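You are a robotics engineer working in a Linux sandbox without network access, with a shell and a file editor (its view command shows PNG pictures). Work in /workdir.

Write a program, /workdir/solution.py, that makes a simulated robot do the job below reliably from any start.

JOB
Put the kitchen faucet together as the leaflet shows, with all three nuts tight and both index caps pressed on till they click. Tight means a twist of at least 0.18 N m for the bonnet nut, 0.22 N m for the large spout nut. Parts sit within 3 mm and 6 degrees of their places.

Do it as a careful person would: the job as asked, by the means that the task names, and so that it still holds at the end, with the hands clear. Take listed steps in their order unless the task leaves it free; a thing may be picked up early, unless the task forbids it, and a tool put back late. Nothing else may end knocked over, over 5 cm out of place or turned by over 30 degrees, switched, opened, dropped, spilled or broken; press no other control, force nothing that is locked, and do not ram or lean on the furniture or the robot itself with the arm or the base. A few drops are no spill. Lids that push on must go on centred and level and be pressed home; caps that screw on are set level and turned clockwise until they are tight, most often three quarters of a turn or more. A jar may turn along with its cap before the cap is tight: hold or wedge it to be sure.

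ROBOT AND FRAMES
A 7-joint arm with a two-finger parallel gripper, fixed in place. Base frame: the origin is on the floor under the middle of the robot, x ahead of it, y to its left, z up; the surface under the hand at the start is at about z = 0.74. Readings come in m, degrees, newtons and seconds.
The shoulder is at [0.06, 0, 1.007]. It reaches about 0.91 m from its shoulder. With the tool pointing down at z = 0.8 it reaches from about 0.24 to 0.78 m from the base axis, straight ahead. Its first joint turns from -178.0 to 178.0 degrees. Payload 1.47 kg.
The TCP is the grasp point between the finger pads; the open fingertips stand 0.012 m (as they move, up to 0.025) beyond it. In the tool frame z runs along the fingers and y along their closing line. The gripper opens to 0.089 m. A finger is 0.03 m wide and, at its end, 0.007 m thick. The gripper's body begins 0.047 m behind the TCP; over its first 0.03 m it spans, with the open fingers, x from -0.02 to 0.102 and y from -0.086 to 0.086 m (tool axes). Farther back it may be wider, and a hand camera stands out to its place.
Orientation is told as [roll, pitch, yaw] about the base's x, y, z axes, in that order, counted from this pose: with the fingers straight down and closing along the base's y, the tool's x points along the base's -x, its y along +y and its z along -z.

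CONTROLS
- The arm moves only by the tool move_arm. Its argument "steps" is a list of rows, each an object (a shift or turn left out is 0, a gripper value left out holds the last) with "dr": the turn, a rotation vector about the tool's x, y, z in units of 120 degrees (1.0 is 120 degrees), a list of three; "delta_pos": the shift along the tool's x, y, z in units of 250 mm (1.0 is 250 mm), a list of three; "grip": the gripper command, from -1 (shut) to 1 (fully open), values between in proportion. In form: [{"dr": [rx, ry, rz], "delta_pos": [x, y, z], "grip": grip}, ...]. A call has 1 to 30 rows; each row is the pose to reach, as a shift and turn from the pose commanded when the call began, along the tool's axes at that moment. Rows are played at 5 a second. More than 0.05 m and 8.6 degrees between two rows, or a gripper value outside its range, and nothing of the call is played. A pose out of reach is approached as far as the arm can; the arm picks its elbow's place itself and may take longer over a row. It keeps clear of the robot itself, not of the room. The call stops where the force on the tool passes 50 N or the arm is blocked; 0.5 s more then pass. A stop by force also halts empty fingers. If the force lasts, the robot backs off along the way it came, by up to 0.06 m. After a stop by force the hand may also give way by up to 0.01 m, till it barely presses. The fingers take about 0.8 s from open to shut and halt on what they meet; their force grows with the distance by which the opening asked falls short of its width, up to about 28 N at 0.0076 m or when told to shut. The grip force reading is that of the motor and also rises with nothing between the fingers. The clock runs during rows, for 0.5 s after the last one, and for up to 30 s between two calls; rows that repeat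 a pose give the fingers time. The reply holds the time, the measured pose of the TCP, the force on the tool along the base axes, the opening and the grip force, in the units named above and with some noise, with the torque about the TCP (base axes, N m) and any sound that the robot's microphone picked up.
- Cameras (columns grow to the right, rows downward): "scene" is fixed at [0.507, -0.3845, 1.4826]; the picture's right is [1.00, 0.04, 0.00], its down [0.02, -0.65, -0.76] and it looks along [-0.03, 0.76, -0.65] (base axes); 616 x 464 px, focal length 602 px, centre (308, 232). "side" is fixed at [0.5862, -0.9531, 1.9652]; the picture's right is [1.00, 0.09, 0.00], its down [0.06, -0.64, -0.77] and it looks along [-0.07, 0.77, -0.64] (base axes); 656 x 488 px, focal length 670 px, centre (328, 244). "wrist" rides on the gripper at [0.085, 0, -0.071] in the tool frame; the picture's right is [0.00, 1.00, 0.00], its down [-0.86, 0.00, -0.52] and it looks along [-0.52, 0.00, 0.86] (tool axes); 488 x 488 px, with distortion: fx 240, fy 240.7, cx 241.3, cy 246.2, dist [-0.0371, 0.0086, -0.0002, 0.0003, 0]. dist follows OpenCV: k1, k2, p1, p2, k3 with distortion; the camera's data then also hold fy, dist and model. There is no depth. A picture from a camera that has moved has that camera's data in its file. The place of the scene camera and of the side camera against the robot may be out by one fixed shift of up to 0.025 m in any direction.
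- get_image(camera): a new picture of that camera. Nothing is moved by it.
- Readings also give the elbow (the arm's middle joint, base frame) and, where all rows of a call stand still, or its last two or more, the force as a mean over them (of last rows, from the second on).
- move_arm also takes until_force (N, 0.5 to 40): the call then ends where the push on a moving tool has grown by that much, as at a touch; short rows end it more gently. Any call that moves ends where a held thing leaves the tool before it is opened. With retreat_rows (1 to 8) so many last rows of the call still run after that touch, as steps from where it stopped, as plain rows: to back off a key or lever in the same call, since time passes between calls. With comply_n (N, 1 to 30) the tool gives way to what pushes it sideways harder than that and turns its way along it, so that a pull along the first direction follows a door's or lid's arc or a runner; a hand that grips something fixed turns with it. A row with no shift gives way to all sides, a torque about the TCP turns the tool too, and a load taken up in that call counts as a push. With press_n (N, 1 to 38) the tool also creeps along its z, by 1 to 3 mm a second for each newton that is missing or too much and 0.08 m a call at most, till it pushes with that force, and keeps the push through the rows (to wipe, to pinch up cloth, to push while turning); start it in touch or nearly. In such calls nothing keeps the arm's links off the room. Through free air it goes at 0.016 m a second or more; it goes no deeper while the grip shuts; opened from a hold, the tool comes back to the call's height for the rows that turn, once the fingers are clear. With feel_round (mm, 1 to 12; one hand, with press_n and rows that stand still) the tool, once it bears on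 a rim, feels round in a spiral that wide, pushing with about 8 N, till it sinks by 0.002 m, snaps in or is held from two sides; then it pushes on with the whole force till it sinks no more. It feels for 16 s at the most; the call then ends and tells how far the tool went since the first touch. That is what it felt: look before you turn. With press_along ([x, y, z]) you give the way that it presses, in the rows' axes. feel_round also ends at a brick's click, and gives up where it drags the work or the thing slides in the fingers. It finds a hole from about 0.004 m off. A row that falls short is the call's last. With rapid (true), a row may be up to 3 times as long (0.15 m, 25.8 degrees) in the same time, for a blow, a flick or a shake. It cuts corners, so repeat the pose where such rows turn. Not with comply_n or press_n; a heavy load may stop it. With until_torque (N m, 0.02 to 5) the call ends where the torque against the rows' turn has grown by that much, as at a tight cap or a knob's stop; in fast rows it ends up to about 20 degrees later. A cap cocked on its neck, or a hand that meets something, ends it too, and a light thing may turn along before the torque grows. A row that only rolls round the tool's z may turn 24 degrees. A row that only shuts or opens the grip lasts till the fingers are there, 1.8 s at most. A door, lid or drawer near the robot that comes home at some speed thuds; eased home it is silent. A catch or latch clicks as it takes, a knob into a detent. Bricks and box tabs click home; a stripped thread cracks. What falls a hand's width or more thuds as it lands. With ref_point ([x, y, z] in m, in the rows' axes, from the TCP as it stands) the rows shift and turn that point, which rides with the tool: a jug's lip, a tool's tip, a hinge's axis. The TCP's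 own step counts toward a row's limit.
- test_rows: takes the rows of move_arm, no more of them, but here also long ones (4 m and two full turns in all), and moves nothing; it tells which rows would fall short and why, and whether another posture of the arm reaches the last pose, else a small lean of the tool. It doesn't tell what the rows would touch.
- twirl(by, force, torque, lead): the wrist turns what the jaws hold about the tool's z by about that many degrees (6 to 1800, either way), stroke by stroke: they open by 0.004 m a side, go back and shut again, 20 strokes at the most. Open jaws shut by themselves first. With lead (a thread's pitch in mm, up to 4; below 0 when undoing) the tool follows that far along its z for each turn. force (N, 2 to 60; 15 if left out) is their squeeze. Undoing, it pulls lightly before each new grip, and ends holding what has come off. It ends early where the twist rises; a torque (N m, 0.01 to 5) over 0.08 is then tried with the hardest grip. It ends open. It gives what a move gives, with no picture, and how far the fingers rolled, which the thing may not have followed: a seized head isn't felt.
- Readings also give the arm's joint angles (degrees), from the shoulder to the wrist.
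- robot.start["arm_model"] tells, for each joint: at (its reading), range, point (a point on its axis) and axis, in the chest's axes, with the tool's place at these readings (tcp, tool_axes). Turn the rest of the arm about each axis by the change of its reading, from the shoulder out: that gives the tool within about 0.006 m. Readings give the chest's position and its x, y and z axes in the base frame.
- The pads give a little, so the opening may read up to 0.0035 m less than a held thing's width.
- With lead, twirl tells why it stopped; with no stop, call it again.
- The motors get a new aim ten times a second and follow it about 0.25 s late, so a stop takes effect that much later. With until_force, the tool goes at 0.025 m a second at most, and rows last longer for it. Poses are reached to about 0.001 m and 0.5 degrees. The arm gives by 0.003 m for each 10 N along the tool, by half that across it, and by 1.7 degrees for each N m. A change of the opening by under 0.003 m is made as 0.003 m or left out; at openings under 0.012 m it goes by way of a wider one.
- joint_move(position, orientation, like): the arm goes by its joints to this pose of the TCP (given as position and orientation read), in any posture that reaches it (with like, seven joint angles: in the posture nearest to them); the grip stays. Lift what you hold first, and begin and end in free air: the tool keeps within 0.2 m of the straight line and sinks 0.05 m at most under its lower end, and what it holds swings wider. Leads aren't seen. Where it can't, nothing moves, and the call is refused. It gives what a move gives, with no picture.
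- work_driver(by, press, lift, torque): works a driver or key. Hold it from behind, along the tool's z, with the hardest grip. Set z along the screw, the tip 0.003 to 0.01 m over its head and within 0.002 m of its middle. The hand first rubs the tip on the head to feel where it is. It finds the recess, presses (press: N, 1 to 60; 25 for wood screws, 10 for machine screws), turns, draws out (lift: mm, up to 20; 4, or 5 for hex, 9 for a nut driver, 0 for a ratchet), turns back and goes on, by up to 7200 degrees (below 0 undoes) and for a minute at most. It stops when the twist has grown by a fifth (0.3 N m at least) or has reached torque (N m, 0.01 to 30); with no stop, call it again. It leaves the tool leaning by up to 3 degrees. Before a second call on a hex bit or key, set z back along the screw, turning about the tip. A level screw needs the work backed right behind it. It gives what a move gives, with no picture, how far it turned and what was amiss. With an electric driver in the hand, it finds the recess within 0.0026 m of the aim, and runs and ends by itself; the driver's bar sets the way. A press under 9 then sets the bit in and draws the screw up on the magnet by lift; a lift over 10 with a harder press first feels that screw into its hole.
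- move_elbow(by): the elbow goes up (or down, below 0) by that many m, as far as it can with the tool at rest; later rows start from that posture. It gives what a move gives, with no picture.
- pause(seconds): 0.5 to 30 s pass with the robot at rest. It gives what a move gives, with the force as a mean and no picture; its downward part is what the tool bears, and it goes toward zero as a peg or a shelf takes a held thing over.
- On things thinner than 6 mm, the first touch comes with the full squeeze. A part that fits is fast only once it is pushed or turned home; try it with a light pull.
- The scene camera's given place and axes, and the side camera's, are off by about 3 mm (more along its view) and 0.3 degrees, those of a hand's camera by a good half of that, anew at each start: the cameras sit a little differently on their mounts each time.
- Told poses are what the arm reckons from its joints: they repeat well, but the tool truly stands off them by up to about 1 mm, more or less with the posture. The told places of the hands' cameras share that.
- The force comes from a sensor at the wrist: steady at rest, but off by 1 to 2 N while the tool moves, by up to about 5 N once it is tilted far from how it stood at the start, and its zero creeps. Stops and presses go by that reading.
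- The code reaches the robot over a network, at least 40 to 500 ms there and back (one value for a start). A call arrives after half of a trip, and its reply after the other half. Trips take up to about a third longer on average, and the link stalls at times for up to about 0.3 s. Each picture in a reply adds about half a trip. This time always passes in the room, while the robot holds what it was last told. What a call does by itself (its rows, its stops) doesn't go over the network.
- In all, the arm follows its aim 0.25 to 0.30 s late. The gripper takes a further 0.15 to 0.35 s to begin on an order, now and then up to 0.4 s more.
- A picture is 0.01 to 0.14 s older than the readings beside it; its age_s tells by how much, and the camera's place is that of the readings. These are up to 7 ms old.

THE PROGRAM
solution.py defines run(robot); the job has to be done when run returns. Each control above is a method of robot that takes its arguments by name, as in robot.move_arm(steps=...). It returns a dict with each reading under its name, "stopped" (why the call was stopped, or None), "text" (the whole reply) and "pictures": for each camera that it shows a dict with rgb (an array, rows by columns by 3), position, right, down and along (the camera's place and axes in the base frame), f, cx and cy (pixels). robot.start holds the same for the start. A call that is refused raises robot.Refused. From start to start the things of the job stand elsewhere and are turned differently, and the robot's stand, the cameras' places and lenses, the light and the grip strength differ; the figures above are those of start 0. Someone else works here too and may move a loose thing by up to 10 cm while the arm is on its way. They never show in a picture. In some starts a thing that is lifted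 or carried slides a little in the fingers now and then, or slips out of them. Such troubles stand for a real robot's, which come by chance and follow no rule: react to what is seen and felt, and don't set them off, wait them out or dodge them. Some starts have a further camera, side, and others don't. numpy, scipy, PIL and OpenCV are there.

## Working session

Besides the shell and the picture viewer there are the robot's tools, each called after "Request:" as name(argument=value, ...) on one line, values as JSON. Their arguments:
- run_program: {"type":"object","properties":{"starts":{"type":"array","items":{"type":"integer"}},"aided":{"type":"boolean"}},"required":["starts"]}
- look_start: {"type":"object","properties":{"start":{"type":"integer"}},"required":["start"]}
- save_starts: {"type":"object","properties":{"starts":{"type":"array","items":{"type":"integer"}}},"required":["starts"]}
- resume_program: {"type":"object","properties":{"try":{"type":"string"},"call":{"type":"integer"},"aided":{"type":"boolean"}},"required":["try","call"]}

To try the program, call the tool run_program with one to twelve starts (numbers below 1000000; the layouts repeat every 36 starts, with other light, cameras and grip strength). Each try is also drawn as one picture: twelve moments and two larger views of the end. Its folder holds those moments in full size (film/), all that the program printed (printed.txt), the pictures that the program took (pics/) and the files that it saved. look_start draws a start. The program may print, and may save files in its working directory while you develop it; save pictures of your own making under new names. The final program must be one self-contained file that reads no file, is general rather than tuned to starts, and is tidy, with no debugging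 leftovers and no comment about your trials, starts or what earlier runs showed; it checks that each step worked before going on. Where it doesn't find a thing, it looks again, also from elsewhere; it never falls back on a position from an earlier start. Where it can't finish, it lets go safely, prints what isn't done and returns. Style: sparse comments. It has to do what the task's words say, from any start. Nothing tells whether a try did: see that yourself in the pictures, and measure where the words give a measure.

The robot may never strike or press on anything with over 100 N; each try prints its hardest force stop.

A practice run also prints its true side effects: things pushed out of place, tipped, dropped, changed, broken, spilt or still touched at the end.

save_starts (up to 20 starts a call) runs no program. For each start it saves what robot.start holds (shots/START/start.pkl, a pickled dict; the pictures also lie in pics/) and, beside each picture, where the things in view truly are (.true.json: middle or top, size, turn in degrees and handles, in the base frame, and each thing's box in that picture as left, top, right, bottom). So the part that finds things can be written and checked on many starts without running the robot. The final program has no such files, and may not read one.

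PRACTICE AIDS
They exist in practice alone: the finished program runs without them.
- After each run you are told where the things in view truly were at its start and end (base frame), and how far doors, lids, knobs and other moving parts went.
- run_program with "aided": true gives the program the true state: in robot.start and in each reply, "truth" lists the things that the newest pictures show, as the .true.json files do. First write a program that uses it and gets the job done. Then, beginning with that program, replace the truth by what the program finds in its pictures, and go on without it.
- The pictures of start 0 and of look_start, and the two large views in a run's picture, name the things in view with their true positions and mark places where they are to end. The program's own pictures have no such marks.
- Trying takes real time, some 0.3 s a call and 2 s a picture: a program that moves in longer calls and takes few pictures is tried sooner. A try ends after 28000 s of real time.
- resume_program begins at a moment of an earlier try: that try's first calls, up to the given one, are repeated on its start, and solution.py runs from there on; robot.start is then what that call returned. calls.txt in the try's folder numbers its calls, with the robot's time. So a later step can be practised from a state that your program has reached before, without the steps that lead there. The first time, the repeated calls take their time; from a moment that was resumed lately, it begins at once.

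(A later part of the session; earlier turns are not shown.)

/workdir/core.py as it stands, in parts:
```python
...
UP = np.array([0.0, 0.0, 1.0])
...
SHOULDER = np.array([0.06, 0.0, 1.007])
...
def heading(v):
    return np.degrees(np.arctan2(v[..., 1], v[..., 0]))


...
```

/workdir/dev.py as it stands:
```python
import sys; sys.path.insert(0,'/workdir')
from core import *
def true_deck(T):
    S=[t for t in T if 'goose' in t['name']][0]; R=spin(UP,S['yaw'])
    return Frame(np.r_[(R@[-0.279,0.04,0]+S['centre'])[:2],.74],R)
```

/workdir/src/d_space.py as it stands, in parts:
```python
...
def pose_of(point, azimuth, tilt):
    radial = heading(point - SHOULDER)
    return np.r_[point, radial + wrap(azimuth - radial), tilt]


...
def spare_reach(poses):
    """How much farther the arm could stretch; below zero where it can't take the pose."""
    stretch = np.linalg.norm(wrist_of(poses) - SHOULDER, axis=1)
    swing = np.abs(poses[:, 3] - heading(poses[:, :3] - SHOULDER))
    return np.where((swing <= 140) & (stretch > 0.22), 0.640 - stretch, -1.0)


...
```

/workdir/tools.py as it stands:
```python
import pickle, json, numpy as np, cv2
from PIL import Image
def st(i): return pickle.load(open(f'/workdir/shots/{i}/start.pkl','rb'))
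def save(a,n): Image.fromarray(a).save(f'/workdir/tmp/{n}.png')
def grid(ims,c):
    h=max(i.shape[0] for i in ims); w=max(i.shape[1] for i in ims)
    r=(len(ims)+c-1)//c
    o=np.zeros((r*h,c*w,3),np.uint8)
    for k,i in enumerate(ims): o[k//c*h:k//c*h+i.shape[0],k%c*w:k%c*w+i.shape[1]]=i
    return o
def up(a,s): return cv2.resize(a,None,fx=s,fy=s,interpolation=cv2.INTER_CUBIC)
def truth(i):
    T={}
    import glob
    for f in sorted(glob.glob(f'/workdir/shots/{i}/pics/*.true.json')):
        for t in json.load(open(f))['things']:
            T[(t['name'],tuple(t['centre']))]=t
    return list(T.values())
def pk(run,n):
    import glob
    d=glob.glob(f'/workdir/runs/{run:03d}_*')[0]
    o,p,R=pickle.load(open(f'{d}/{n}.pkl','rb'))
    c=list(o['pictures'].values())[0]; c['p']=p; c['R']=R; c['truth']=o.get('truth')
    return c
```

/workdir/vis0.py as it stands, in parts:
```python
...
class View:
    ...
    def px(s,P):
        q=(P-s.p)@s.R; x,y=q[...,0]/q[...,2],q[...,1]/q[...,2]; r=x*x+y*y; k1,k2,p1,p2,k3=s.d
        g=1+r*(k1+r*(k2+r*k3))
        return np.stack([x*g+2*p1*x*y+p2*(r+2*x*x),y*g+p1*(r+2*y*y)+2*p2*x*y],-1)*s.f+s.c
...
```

Request:
run_program(starts=[1,5,8,18], aided=true)

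```text
start 1: the program ran to its end; ended at 113 s after 57 calls; force stops 0; side effects: none; picture: runs/014_start1/film.png
truly, at the start (base frame, m): hot cartridge middle [0.466, 0.271, 0.777], turned -68.0 degrees; faucet knob middle [0.298, 0.344, 0.752], turned -9.0 degrees; cold cartridge middle [0.389, 0.502, 0.777], turned 16.0 degrees; faucet knob middle [0.781, 0.142, 0.752], turned 36.0 degrees; spout bushing middle [0.592, 0.13, 0.756], turned 126.0 degrees; gooseneck spout middle [0.78, 0.031, 0.852], turned -45.0 degrees; bonnet nut middle [0.379, 0.241, 0.752], turned -163.0 degrees; hot index cap middle [0.502, 0.467, 0.747], turned 162.0 degrees; bonnet nut middle [0.614, 0.016, 0.752], turned 152.0 degrees; cold index cap middle [0.66, 0.093, 0.747], turned 29.0 degrees; large spout nut middle [0.508, 0.09, 0.751], turned 9.0 degrees
truly, at the end (base frame, m): hot cartridge middle [0.466, 0.271, 0.777], turned -68.0 degrees; faucet knob middle [0.298, 0.344, 0.752], turned -9.0 degrees; cold cartridge middle [0.389, 0.502, 0.777], turned 16.0 degrees; faucet knob middle [0.781, 0.142, 0.752], turned 36.0 degrees; spout bushing middle [0.592, 0.13, 0.756], turned 126.0 degrees; gooseneck spout middle [0.78, 0.031, 0.852], turned -45.0 degrees; bonnet nut middle [0.379, 0.241, 0.752], turned -163.0 degrees; hot index cap middle [0.502, 0.467, 0.747], turned 162.0 degrees; bonnet nut middle [0.614, 0.016, 0.752], turned 152.0 degrees; cold index cap middle [0.66, 0.093, 0.747], turned 29.0 degrees; large spout nut middle [0.508, 0.09, 0.751], turned 9.0 degrees; faucet leaflet middle [0.777, 0.347, 0.873], turned -44.0 degrees
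truly, parts that move: vise jaw slides from 0 (shut) to 33 (open) mm: 0 at the start, 0 to 0 on the way, 0 at the end
done 70.68074440956116 [-80.8  74.4  87.8 105.3 -46.7  40.4 -38.9]

start 5: the program ran to its end; ended at 92 s after 58 calls; force stops 0; side effects: none; picture: runs/014_start5/film.png
truly, at the start (base frame, m): hot cartridge middle [0.424, 0.335, 0.777], turned 155.0 degrees; faucet knob middle [0.45, 0.121, 0.752], turned 178.0 degrees; cold cartridge middle [0.327, 0.45, 0.777], turned 177.0 degrees; faucet knob middle [0.724, 0.008, 0.752], turned -10.0 degrees; spout bushing middle [0.404, 0.266, 0.756], turned -18.0 degrees; gooseneck spout middle [0.78, -0.04, 0.852], turned -45.0 degrees; bonnet nut middle [0.454, 0.23, 0.752], turned 45.0 degrees; hot index cap middle [0.556, 0.075, 0.747], turned 154.0 degrees; bonnet nut middle [0.505, 0.018, 0.752], turned 62.0 degrees; cold index cap middle [0.895, 0.031, 0.747], turned 153.0 degrees; large spout nut middle [0.637, -0.078, 0.751], turned -176.0 degrees
truly, at the end (base frame, m): hot cartridge middle [0.424, 0.335, 0.777], turned 155.0 degrees; faucet knob middle [0.45, 0.121, 0.752], turned 178.0 degrees; cold cartridge middle [0.327, 0.45, 0.777], turned 177.0 degrees; faucet knob middle [0.724, 0.008, 0.752], turned -10.0 degrees; spout bushing middle [0.404, 0.266, 0.756], turned -18.0 degrees; gooseneck spout middle [0.78, -0.04, 0.852], turned -45.0 degrees; bonnet nut middle [0.454, 0.23, 0.752], turned 45.0 degrees; hot index cap middle [0.556, 0.075, 0.747], turned 154.0 degrees; bonnet nut middle [0.505, 0.018, 0.752], turned 62.0 degrees; cold index cap middle [0.895, 0.031, 0.747], turned 153.0 degrees; large spout nut middle [0.637, -0.078, 0.751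], turned -176.0 degrees; faucet leaflet middle [0.737, 0.313, 0.873], turned -45.0 degrees; vise crank middle [0.991, 0.476, 0.902], turned to 0.0 degrees (shut 0.0, open 1980.0)
truly, parts that move: vise jaw slides from 0 (shut) to 33 (open) mm: 0 at the start, 0 to 0 on the way, 0 at the end; vise crank turns from 0 (shut) to 1980 (open) degrees: 0 at the start, 0 to 0 on the way, 0 at the end
done 60.79603695869446 [-18.4  49.2  43.4  82.8 -82.1  49.8  86.6]

start 8: the program ran to its end; ended at 83 s after 55 calls; force stops 0; side effects: none; picture: runs/014_start8/film.png
truly, at the start (base frame, m): hot cartridge middle [0.36, 0.414, 0.777], turned 145.0 degrees; faucet knob middle [0.42, 0.315, 0.752], turned 125.0 degrees; cold cartridge middle [0.298, 0.385, 0.777], turned -104.0 degrees; faucet knob middle [0.529, 0.153, 0.752], turned -26.0 degrees; spout bushing middle [0.388, 0.246, 0.756], turned -126.0 degrees; gooseneck spout middle [0.745, 0.137, 0.852], turned -45.0 degrees; bonnet nut middle [0.247, 0.476, 0.752], turned 152.0 degrees; hot index cap middle [0.55, 0.47, 0.747], turned -109.0 degrees; bonnet nut middle [0.777, 0.028, 0.752], turned -16.0 degrees; cold index cap middle [0.55, 0.222, 0.747], turned 98.0 degrees; large spout nut middle [0.619, 0.172, 0.751], turned -125.0 degrees
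truly, at the end (base frame, m): hot cartridge middle [0.36, 0.414, 0.777], turned 145.0 degrees; faucet knob middle [0.42, 0.315, 0.752], turned 125.0 degrees; cold cartridge middle [0.298, 0.385, 0.777], turned -104.0 degrees; faucet knob middle [0.529, 0.153, 0.752], turned -26.0 degrees; spout bushing middle [0.388, 0.246, 0.756], turned -126.0 degrees; gooseneck spout middle [0.745, 0.137, 0.852], turned -45.0 degrees; bonnet nut middle [0.247, 0.476, 0.752], turned 152.0 degrees; hot index cap middle [0.55, 0.47, 0.747], turned -109.0 degrees; bonnet nut middle [0.777, 0.028, 0.752], turned -16.0 degrees; cold index cap middle [0.55, 0.222, 0.747], turned 98.0 degrees; large spout nut middle [0.619, 0.172, 0.751], turned -125.0 degrees
truly, parts that move: vise jaw slides from 0 (shut) to 33 (open) mm: 0 at the start, 0 to 0 on the way, 0 at the end
c the arm fell short [ 7.4600e-01 -5.0000e-03  8.6600e-01  4.7236e+01  1.0000e+01] [6.9800e-01 1.4000e-02 9.2000e-01 5.2658e+01 3.5100e+01] [ -12.9   66.9    8.8   25.4 -156.   -72.6  112.6] short by 0.015 m and 5.0 degrees)
joints allow a turn about the tool's z of: [70.0, -290.0]
chest position: [0.0002, 0.0, 1.0069]
chest axes: [[1.0, 0.0001, 0.0], [-0.0001, 1.0, 0.0], [0.0, 0.0, 1.0]]
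done 55.42706108093262 [ -12.9   66.9    8.8   25.4 -156.   -72.6  112.6]

start 18: the program ran to its end; ended at 77 s after 57 calls; force stops 0; side effects: none; picture: runs/014_start18/film.png
truly, at the start (base frame, m): hot cartridge middle [0.346, 0.471, 0.777], turned 1.0 degrees; faucet knob middle [0.441, 0.315, 0.752], turned -112.0 degrees; cold cartridge middle [0.492, 0.406, 0.777], turned 40.0 degrees; faucet knob middle [0.76, 0.093, 0.752], turned -43.0 degrees; spout bushing middle [0.553, 0.311, 0.756], turned 111.0 degrees; gooseneck spout middle [0.851, 0.101, 0.852], turned -45.0 degrees; bonnet nut middle [0.573, 0.488, 0.752], turned 91.0 degrees; hot index cap middle [0.586, 0.149, 0.747], turned 174.0 degrees; bonnet nut middle [0.535, 0.213, 0.752], turned -77.0 degrees; cold index cap middle [0.862, 0.015, 0.747], turned 165.0 degrees; large spout nut middle [0.62, 0.234, 0.751], turned -112.0 degrees
truly, at the end (base frame, m): hot cartridge middle [0.346, 0.471, 0.777], turned 1.0 degrees; faucet knob middle [0.441, 0.315, 0.752], turned -112.0 degrees; cold cartridge middle [0.492, 0.406, 0.777], turned 40.0 degrees; faucet knob middle [0.76, 0.093, 0.752], turned -43.0 degrees; spout bushing middle [0.553, 0.311, 0.756], turned 111.0 degrees; gooseneck spout middle [0.851, 0.101, 0.852], turned -45.0 degrees; bonnet nut middle [0.573, 0.488, 0.752], turned 91.0 degrees; hot index cap middle [0.586, 0.149, 0.747], turned 174.0 degrees; bonnet nut middle [0.535, 0.213, 0.752], turned -77.0 degrees; cold index cap middle [0.862, 0.015, 0.747], turned 165.0 degrees; large spout nut middle [0.62, 0.234, 0.751], turned -112.0 degrees
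truly, parts that move: vise jaw slides from 0 (shut) to 33 (open) mm: 0 at the start, 0 to 0 on the way, 0 at the end
done 52.938427209854126 [-27.9  72.9  59.5  44.9 -43.4  66.6 -39.7]
```

```bash
cd /workdir; python - <<'E'
from dev import *
from tools import *
np.set_printoptions(suppress=True,linewidth=200)
for s in (1,8):
    D=pickle.load(open(f'runs/014_start{s}/data.pkl','rb'))
    for c in D['views']:
        R=c['R']; ah=np.cross(UP,R[:,1]); t=np.degrees(np.arctan2(R[:,2]@ah,-R[2,2])); q=pose_of(c['p'],heading(ah),t)
        print(c['tag'],c['p'].round(2),'sw %.0f t %.0f'%(q[3]-heading(c['p']-SHOULDER),t),'spare %.3f'%spare_reach(q[None])[0],c['q'].round())
    print()
D=pickle.load(open(f'runs/014_start5/data.pkl','rb'))
save(grid([c['rgb'][:420] for c in D['views'][:12]],4),'a')
E
```

```text
s [0.59 0.25 1.08] sw 0 t 10 spare 0.082 [14. 13. 13. 85. -3. 73.  2.]
s [0.39 0.45 1.04] sw 0 t 20 spare 0.174 [ 27.  -0.  27. 112.   0.  49.  -0.]
s [0.32 0.35 1.05] sw 0 t 11 spare 0.221 [ 27. -18.  23. 123.   9.  64.  -7.]
s [0.51 0.17 1.05] sw -0 t 10 spare 0.186 [ 11.  -8.   9. 114.   1.  64.  -1.]
s [ 0.71 -0.03  1.05] sw 0 t 10 spare 0.045 [-1. 27. -2. 70.  1. 73. -0.]
s [0.79 0.08 1.05] sw -0 t 20 spare 0.009 [ 6. 42.  1. 50. -1. 68.  1.]
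s [0.73 0.05 1.04] sw 66 t 20 spare 0.020 [-13.  38.  18.  57.   8.  79. -69.]
s [0.41 0.43 1.04] sw -82 t 20 spare 0.095 [ 31.  16.  34.  88. -30.  81. 101.]
p [0.55 0.28 0.93] sw -0 t -0 spare 0.122 [  0.  24.  34.  97. -14.  64.  10.]
p [0.56 0.32 0.93] sw -92 t 0 spare 0.096 [18. 27. 18. 89. -9. 66. 98.]
p [0.53 0.22 0.89] sw -0 t 40 spare 0.340 [   5.    8.    9.  131. -110.   -7.  101.]
p [0.66 0.2  0.93] sw 92 t -0 spare 0.064 [-23.  55.  72.  75. -51.  84. -67.]
p [0.6  0.2  0.92] sw 0 t 10 spare 0.157 [-36.  35.  68. 104. -41.  56.  26.]
c [0.38 0.48 0.9 ] sw -0 t 0 spare 0.122 [  6.  44.  68.  95. -43.  71.  26.]
c [0.28 0.32 0.87] sw -0 t 0 spare 0.305 [-43.  34. 102. 139. -41.  57.  31.]
c [0.48 0.45 0.87] sw -0 t -0 spare 0.086 [  7.  51.  59.  83. -44.  72.  24.]
c [0.36 0.23 0.87] sw 0 t 0 spare 0.321 [-68.  32. 107. 142. -39.  55.  29.]
c [0.45 0.26 0.9 ] sw -0 t -0 spare 0.228 [-45.  28.  85. 123. -33.  59.  24.]
c [0.48 0.09 0.87] sw 0 t 0 spare 0.268 [-75.  27.  90. 132. -34.  54.  25.]
c [0.57 0.12 0.88] sw -0 t 0 spare 0.179 [-46.  35.  69. 111. -38.  61.  26.]
c [0.64 0.09 0.87] sw 0 t -0 spare 0.121 [-37.  44.  60.  95. -41.  66.  25.]
c [0.59 0.01 0.87] sw 16 t 0 spare 0.172 [-56.  38.  68. 109. -40.  62.  11.]
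c [0.74 0.14 0.9 ] sw -16 t 10 spare 0.049 [-17.  53.  51.  69. -46.  67.  37.]
c [0.74 0.03 1.04] sw -0 t 10 spare 0.013 [-22.  48.  54.  51. -39.  85.  15.]
g [0.68 0.12 0.95] sw -53 t 50 spare 0.163 [-10.  27.  40. 103. -78.  64. 110.]
g [ 0.69 -0.07  0.95] sw 54 t 50 spare 0.162 [-81.  74.  88. 105. -47.  40. -39.]

s [0.56 0.35 1.08] sw 0 t 10 spare 0.064 [40. 18. -6. 78.  2. 74. -1.]
s [0.36 0.55 1.05] sw -0 t 20 spare 0.110 [54. 14.  8. 94. -2. 53.  2.]
s [0.28 0.46 1.05] sw 0 t 10 spare 0.163 [ 54.  -2.  10. 109.   0.  63.  -0.]
s [0.48 0.27 1.05] sw 0 t 10 spare 0.172 [ 38.  -5.  -5. 111.  -0.  64.   0.]
s [0.67 0.08 1.05] sw 0 t 10 spare 0.072 [ 25.  20. -22.  81.   9.  70.  -5.]
s [0.76 0.17 1.04] sw -0 t 20 spare 0.024 [ 24.  38. -17.  59.  12.  64.  -5.]
s [0.7  0.15 1.04] sw 66 t 20 spare 0.028 [  7.  33.  -0.  62.  20.  78. -75.]
s [0.37 0.53 1.05] sw -82 t 20 spare 0.046 [ 65.  27.   4.  70. -22.  84.  93.]
p [0.52 0.38 0.93] sw -0 t -0 spare 0.093 [32. 27. 10. 88. -4. 66.  2.]
p [0.52 0.42 0.93] sw -92 t 0 spare 0.066 [45. 33. -4. 79.  2. 69. 91.]
p [0.5  0.31 0.88] sw -0 t 40 spare 0.318 [ 59.  11. -36. 136. -64. -14.  59.]
p [0.63 0.3  0.93] sw 92 t 0 spare 0.050 [ -1.  45.  47.  71. -32.  77. -76.]
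p [0.57 0.3  0.92] sw 0 t 10 spare 0.143 [ -0.  22.  35. 103. -17.  49.  11.]
c [0.24 0.45 0.87] sw -0 t -0 spare 0.213 [ 16.  17.  55. 121. -18.  51.  13.]
c [0.29 0.36 0.9 ] sw 0 t 0 spare 0.264 [  2.  -5.  55. 133.   6.  50.  -4.]
c [0.34 0.39 0.9 ] sw 0 t -0 spare 0.208 [  3.  12.  53. 120. -12.  54.   9.]
c [0.53 0.45 0.87] sw -0 t -0 spare 0.051 [ 22.  48.  35.  72. -27.  69.  14.]
c [0.4  0.3  0.87] sw -0 t 1 spare 0.250 [ -8.   6.  49. 130.  -6.  46.   5.]
c [0.37 0.23 0.88] sw -0 t -0 spare 0.309 [ -9. -12.  46. 142.  12.  47.  -9.]
c [0.53 0.21 0.87] sw 0 t -0 spare 0.188 [-13.  20.  41. 115. -16.  52.  12.]
c [0.51 0.15 0.87] sw -0 t 0 spare 0.232 [-21.   9.  40. 125.  -8.  48.   6.]
c [0.59 0.16 0.87] sw -0 t 0 spare 0.144 [-13.  27.  35. 103. -18.  56.  12.]
c [0.71 0.13 1.05] sw 0 t 10 spare 0.032 [ -9.  35.  34.  63. -20.  77.   9.]
g [0.63 0.21 0.95] sw -54 t 50 spare 0.183 [ 16.  19.  20. 108. -70.  56. 111.]
g [0.67 0.03 0.95] sw 54 t 50 spare 0.184 [ -35.   51.   35.   66. -154.  -54.   96.]
```

View /workdir/tmp/a.png

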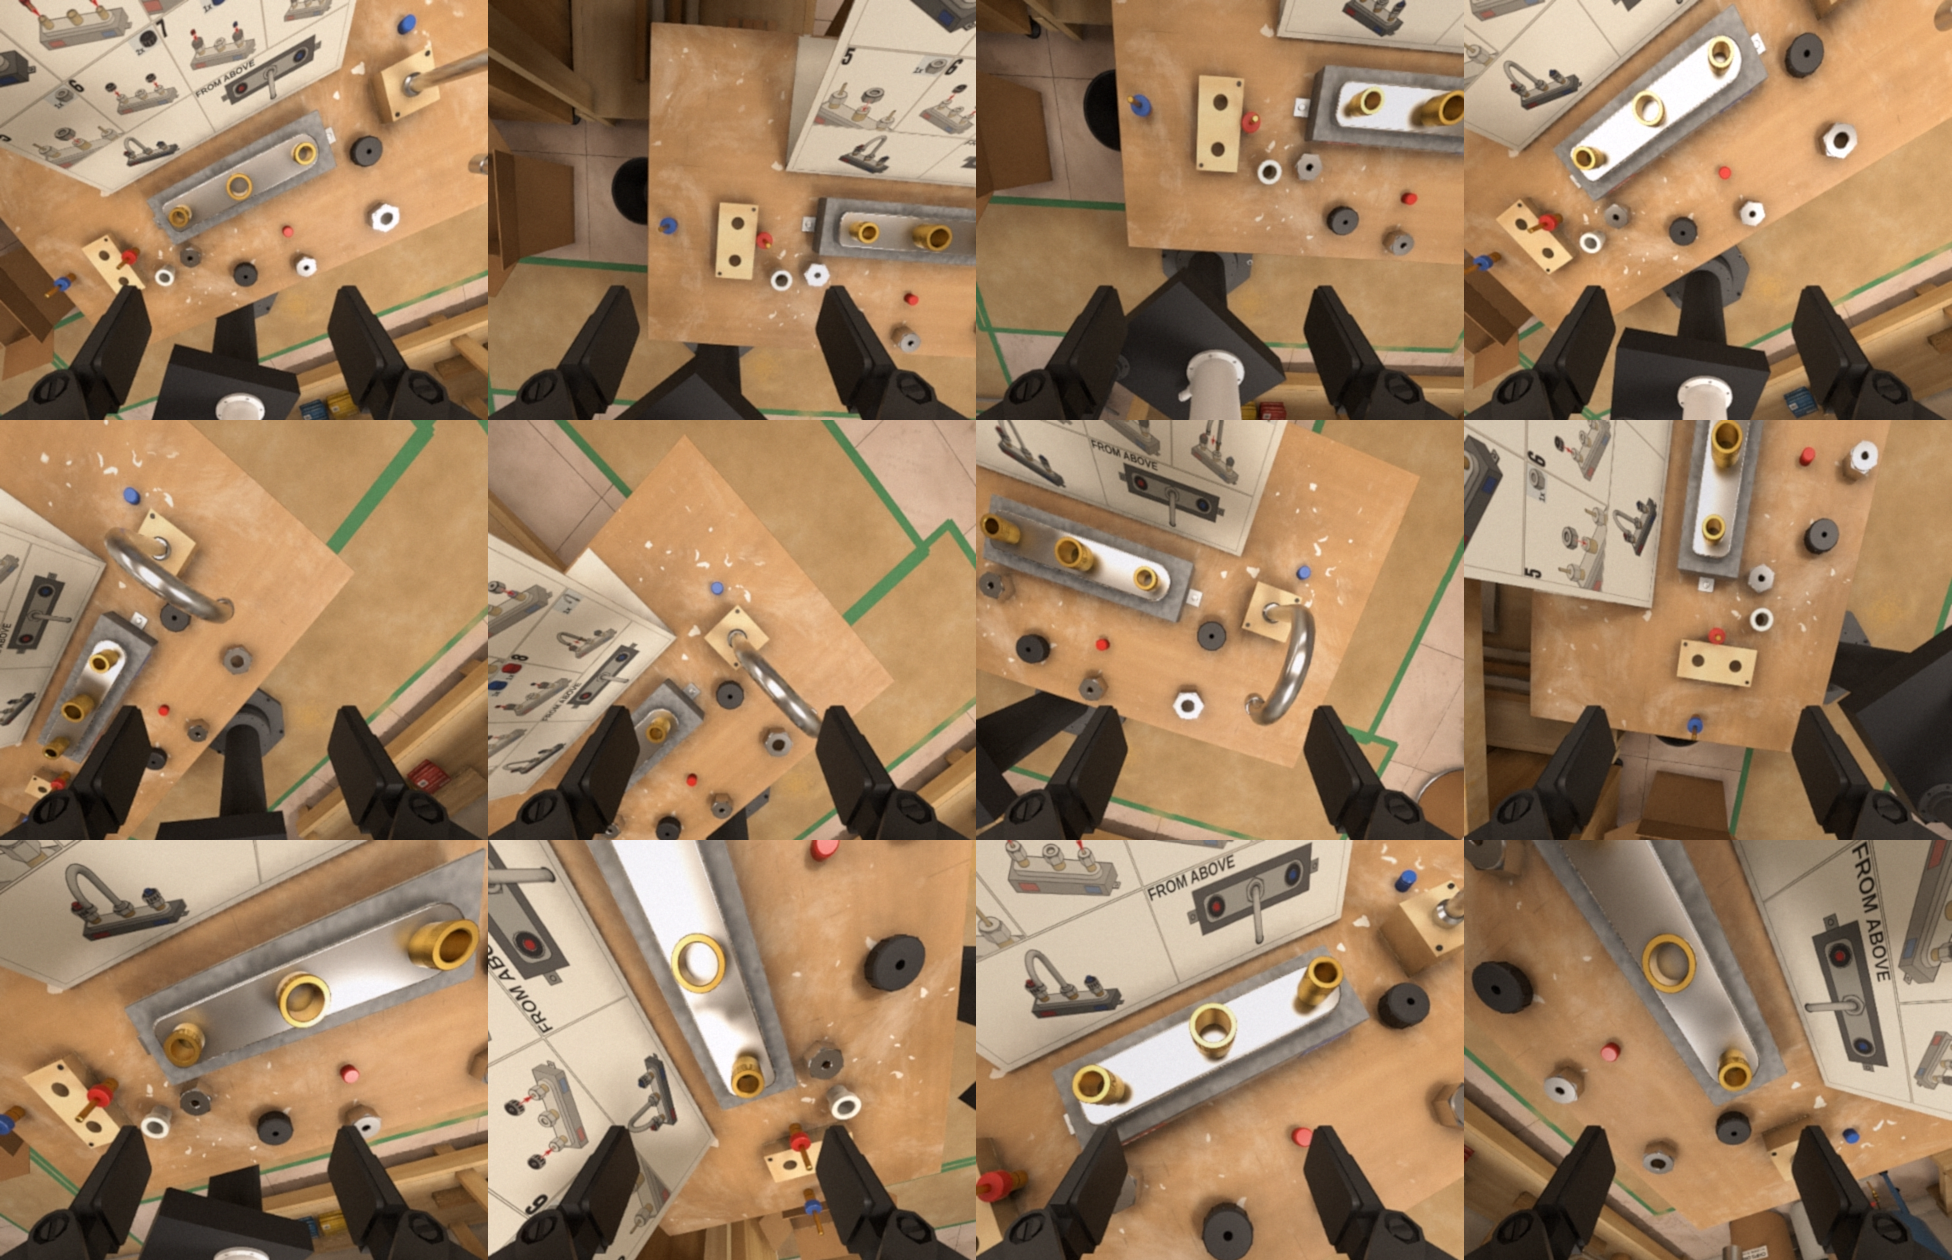

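```bash
cd /workdir; python - <<'E'
from tools import *
from vis0 import View
ims=[]
for s in (5,8):
    D=pickle.load(open(f'runs/014_start{s}/data.pkl','rb'))
    for nm in ('hot cart','bushing','bonnet','large','knob','cold index'):
        t=[t for t in D['truth'] if nm in t['name']][0]; c=np.array(t['centre'])
        vs=[View(v) for v in D['views'] if v['tag']=='c']
        cand=sorted([(np.linalg.norm(v.p-c),k) for k,v in enumerate(vs) if 60<v.px(c)[0]<428 and 60<v.px(c)[1]<275])
        for d,k in cand[:2]:
            v=vs[k]; u=v.px(c).astype(int); ims.append(up(v.rgb[u[1]-50:u[1]+50,u[0]-50:u[0]+50],3))
        if len(cand)<2: ims.append(ims[-1]*0)
save(grid(ims,6),'a')
for t in D['truth']: print(t['name'],t['size'])
E
```

```text
hot cartridge [0.026, 0.026, 0.074]
faucet knob [0.047, 0.045, 0.024]
cold cartridge [0.026, 0.026, 0.074]
faucet knob [0.047, 0.045, 0.024]
spout bushing [0.034, 0.032, 0.032]
gooseneck spout [0.03, 0.138, 0.218]
bonnet nut [0.037, 0.043, 0.024]
hot index cap [0.019, 0.019, 0.014]
bonnet nut [0.037, 0.043, 0.024]
cold index cap [0.019, 0.019, 0.014]
large spout nut [0.045, 0.052, 0.022]
```

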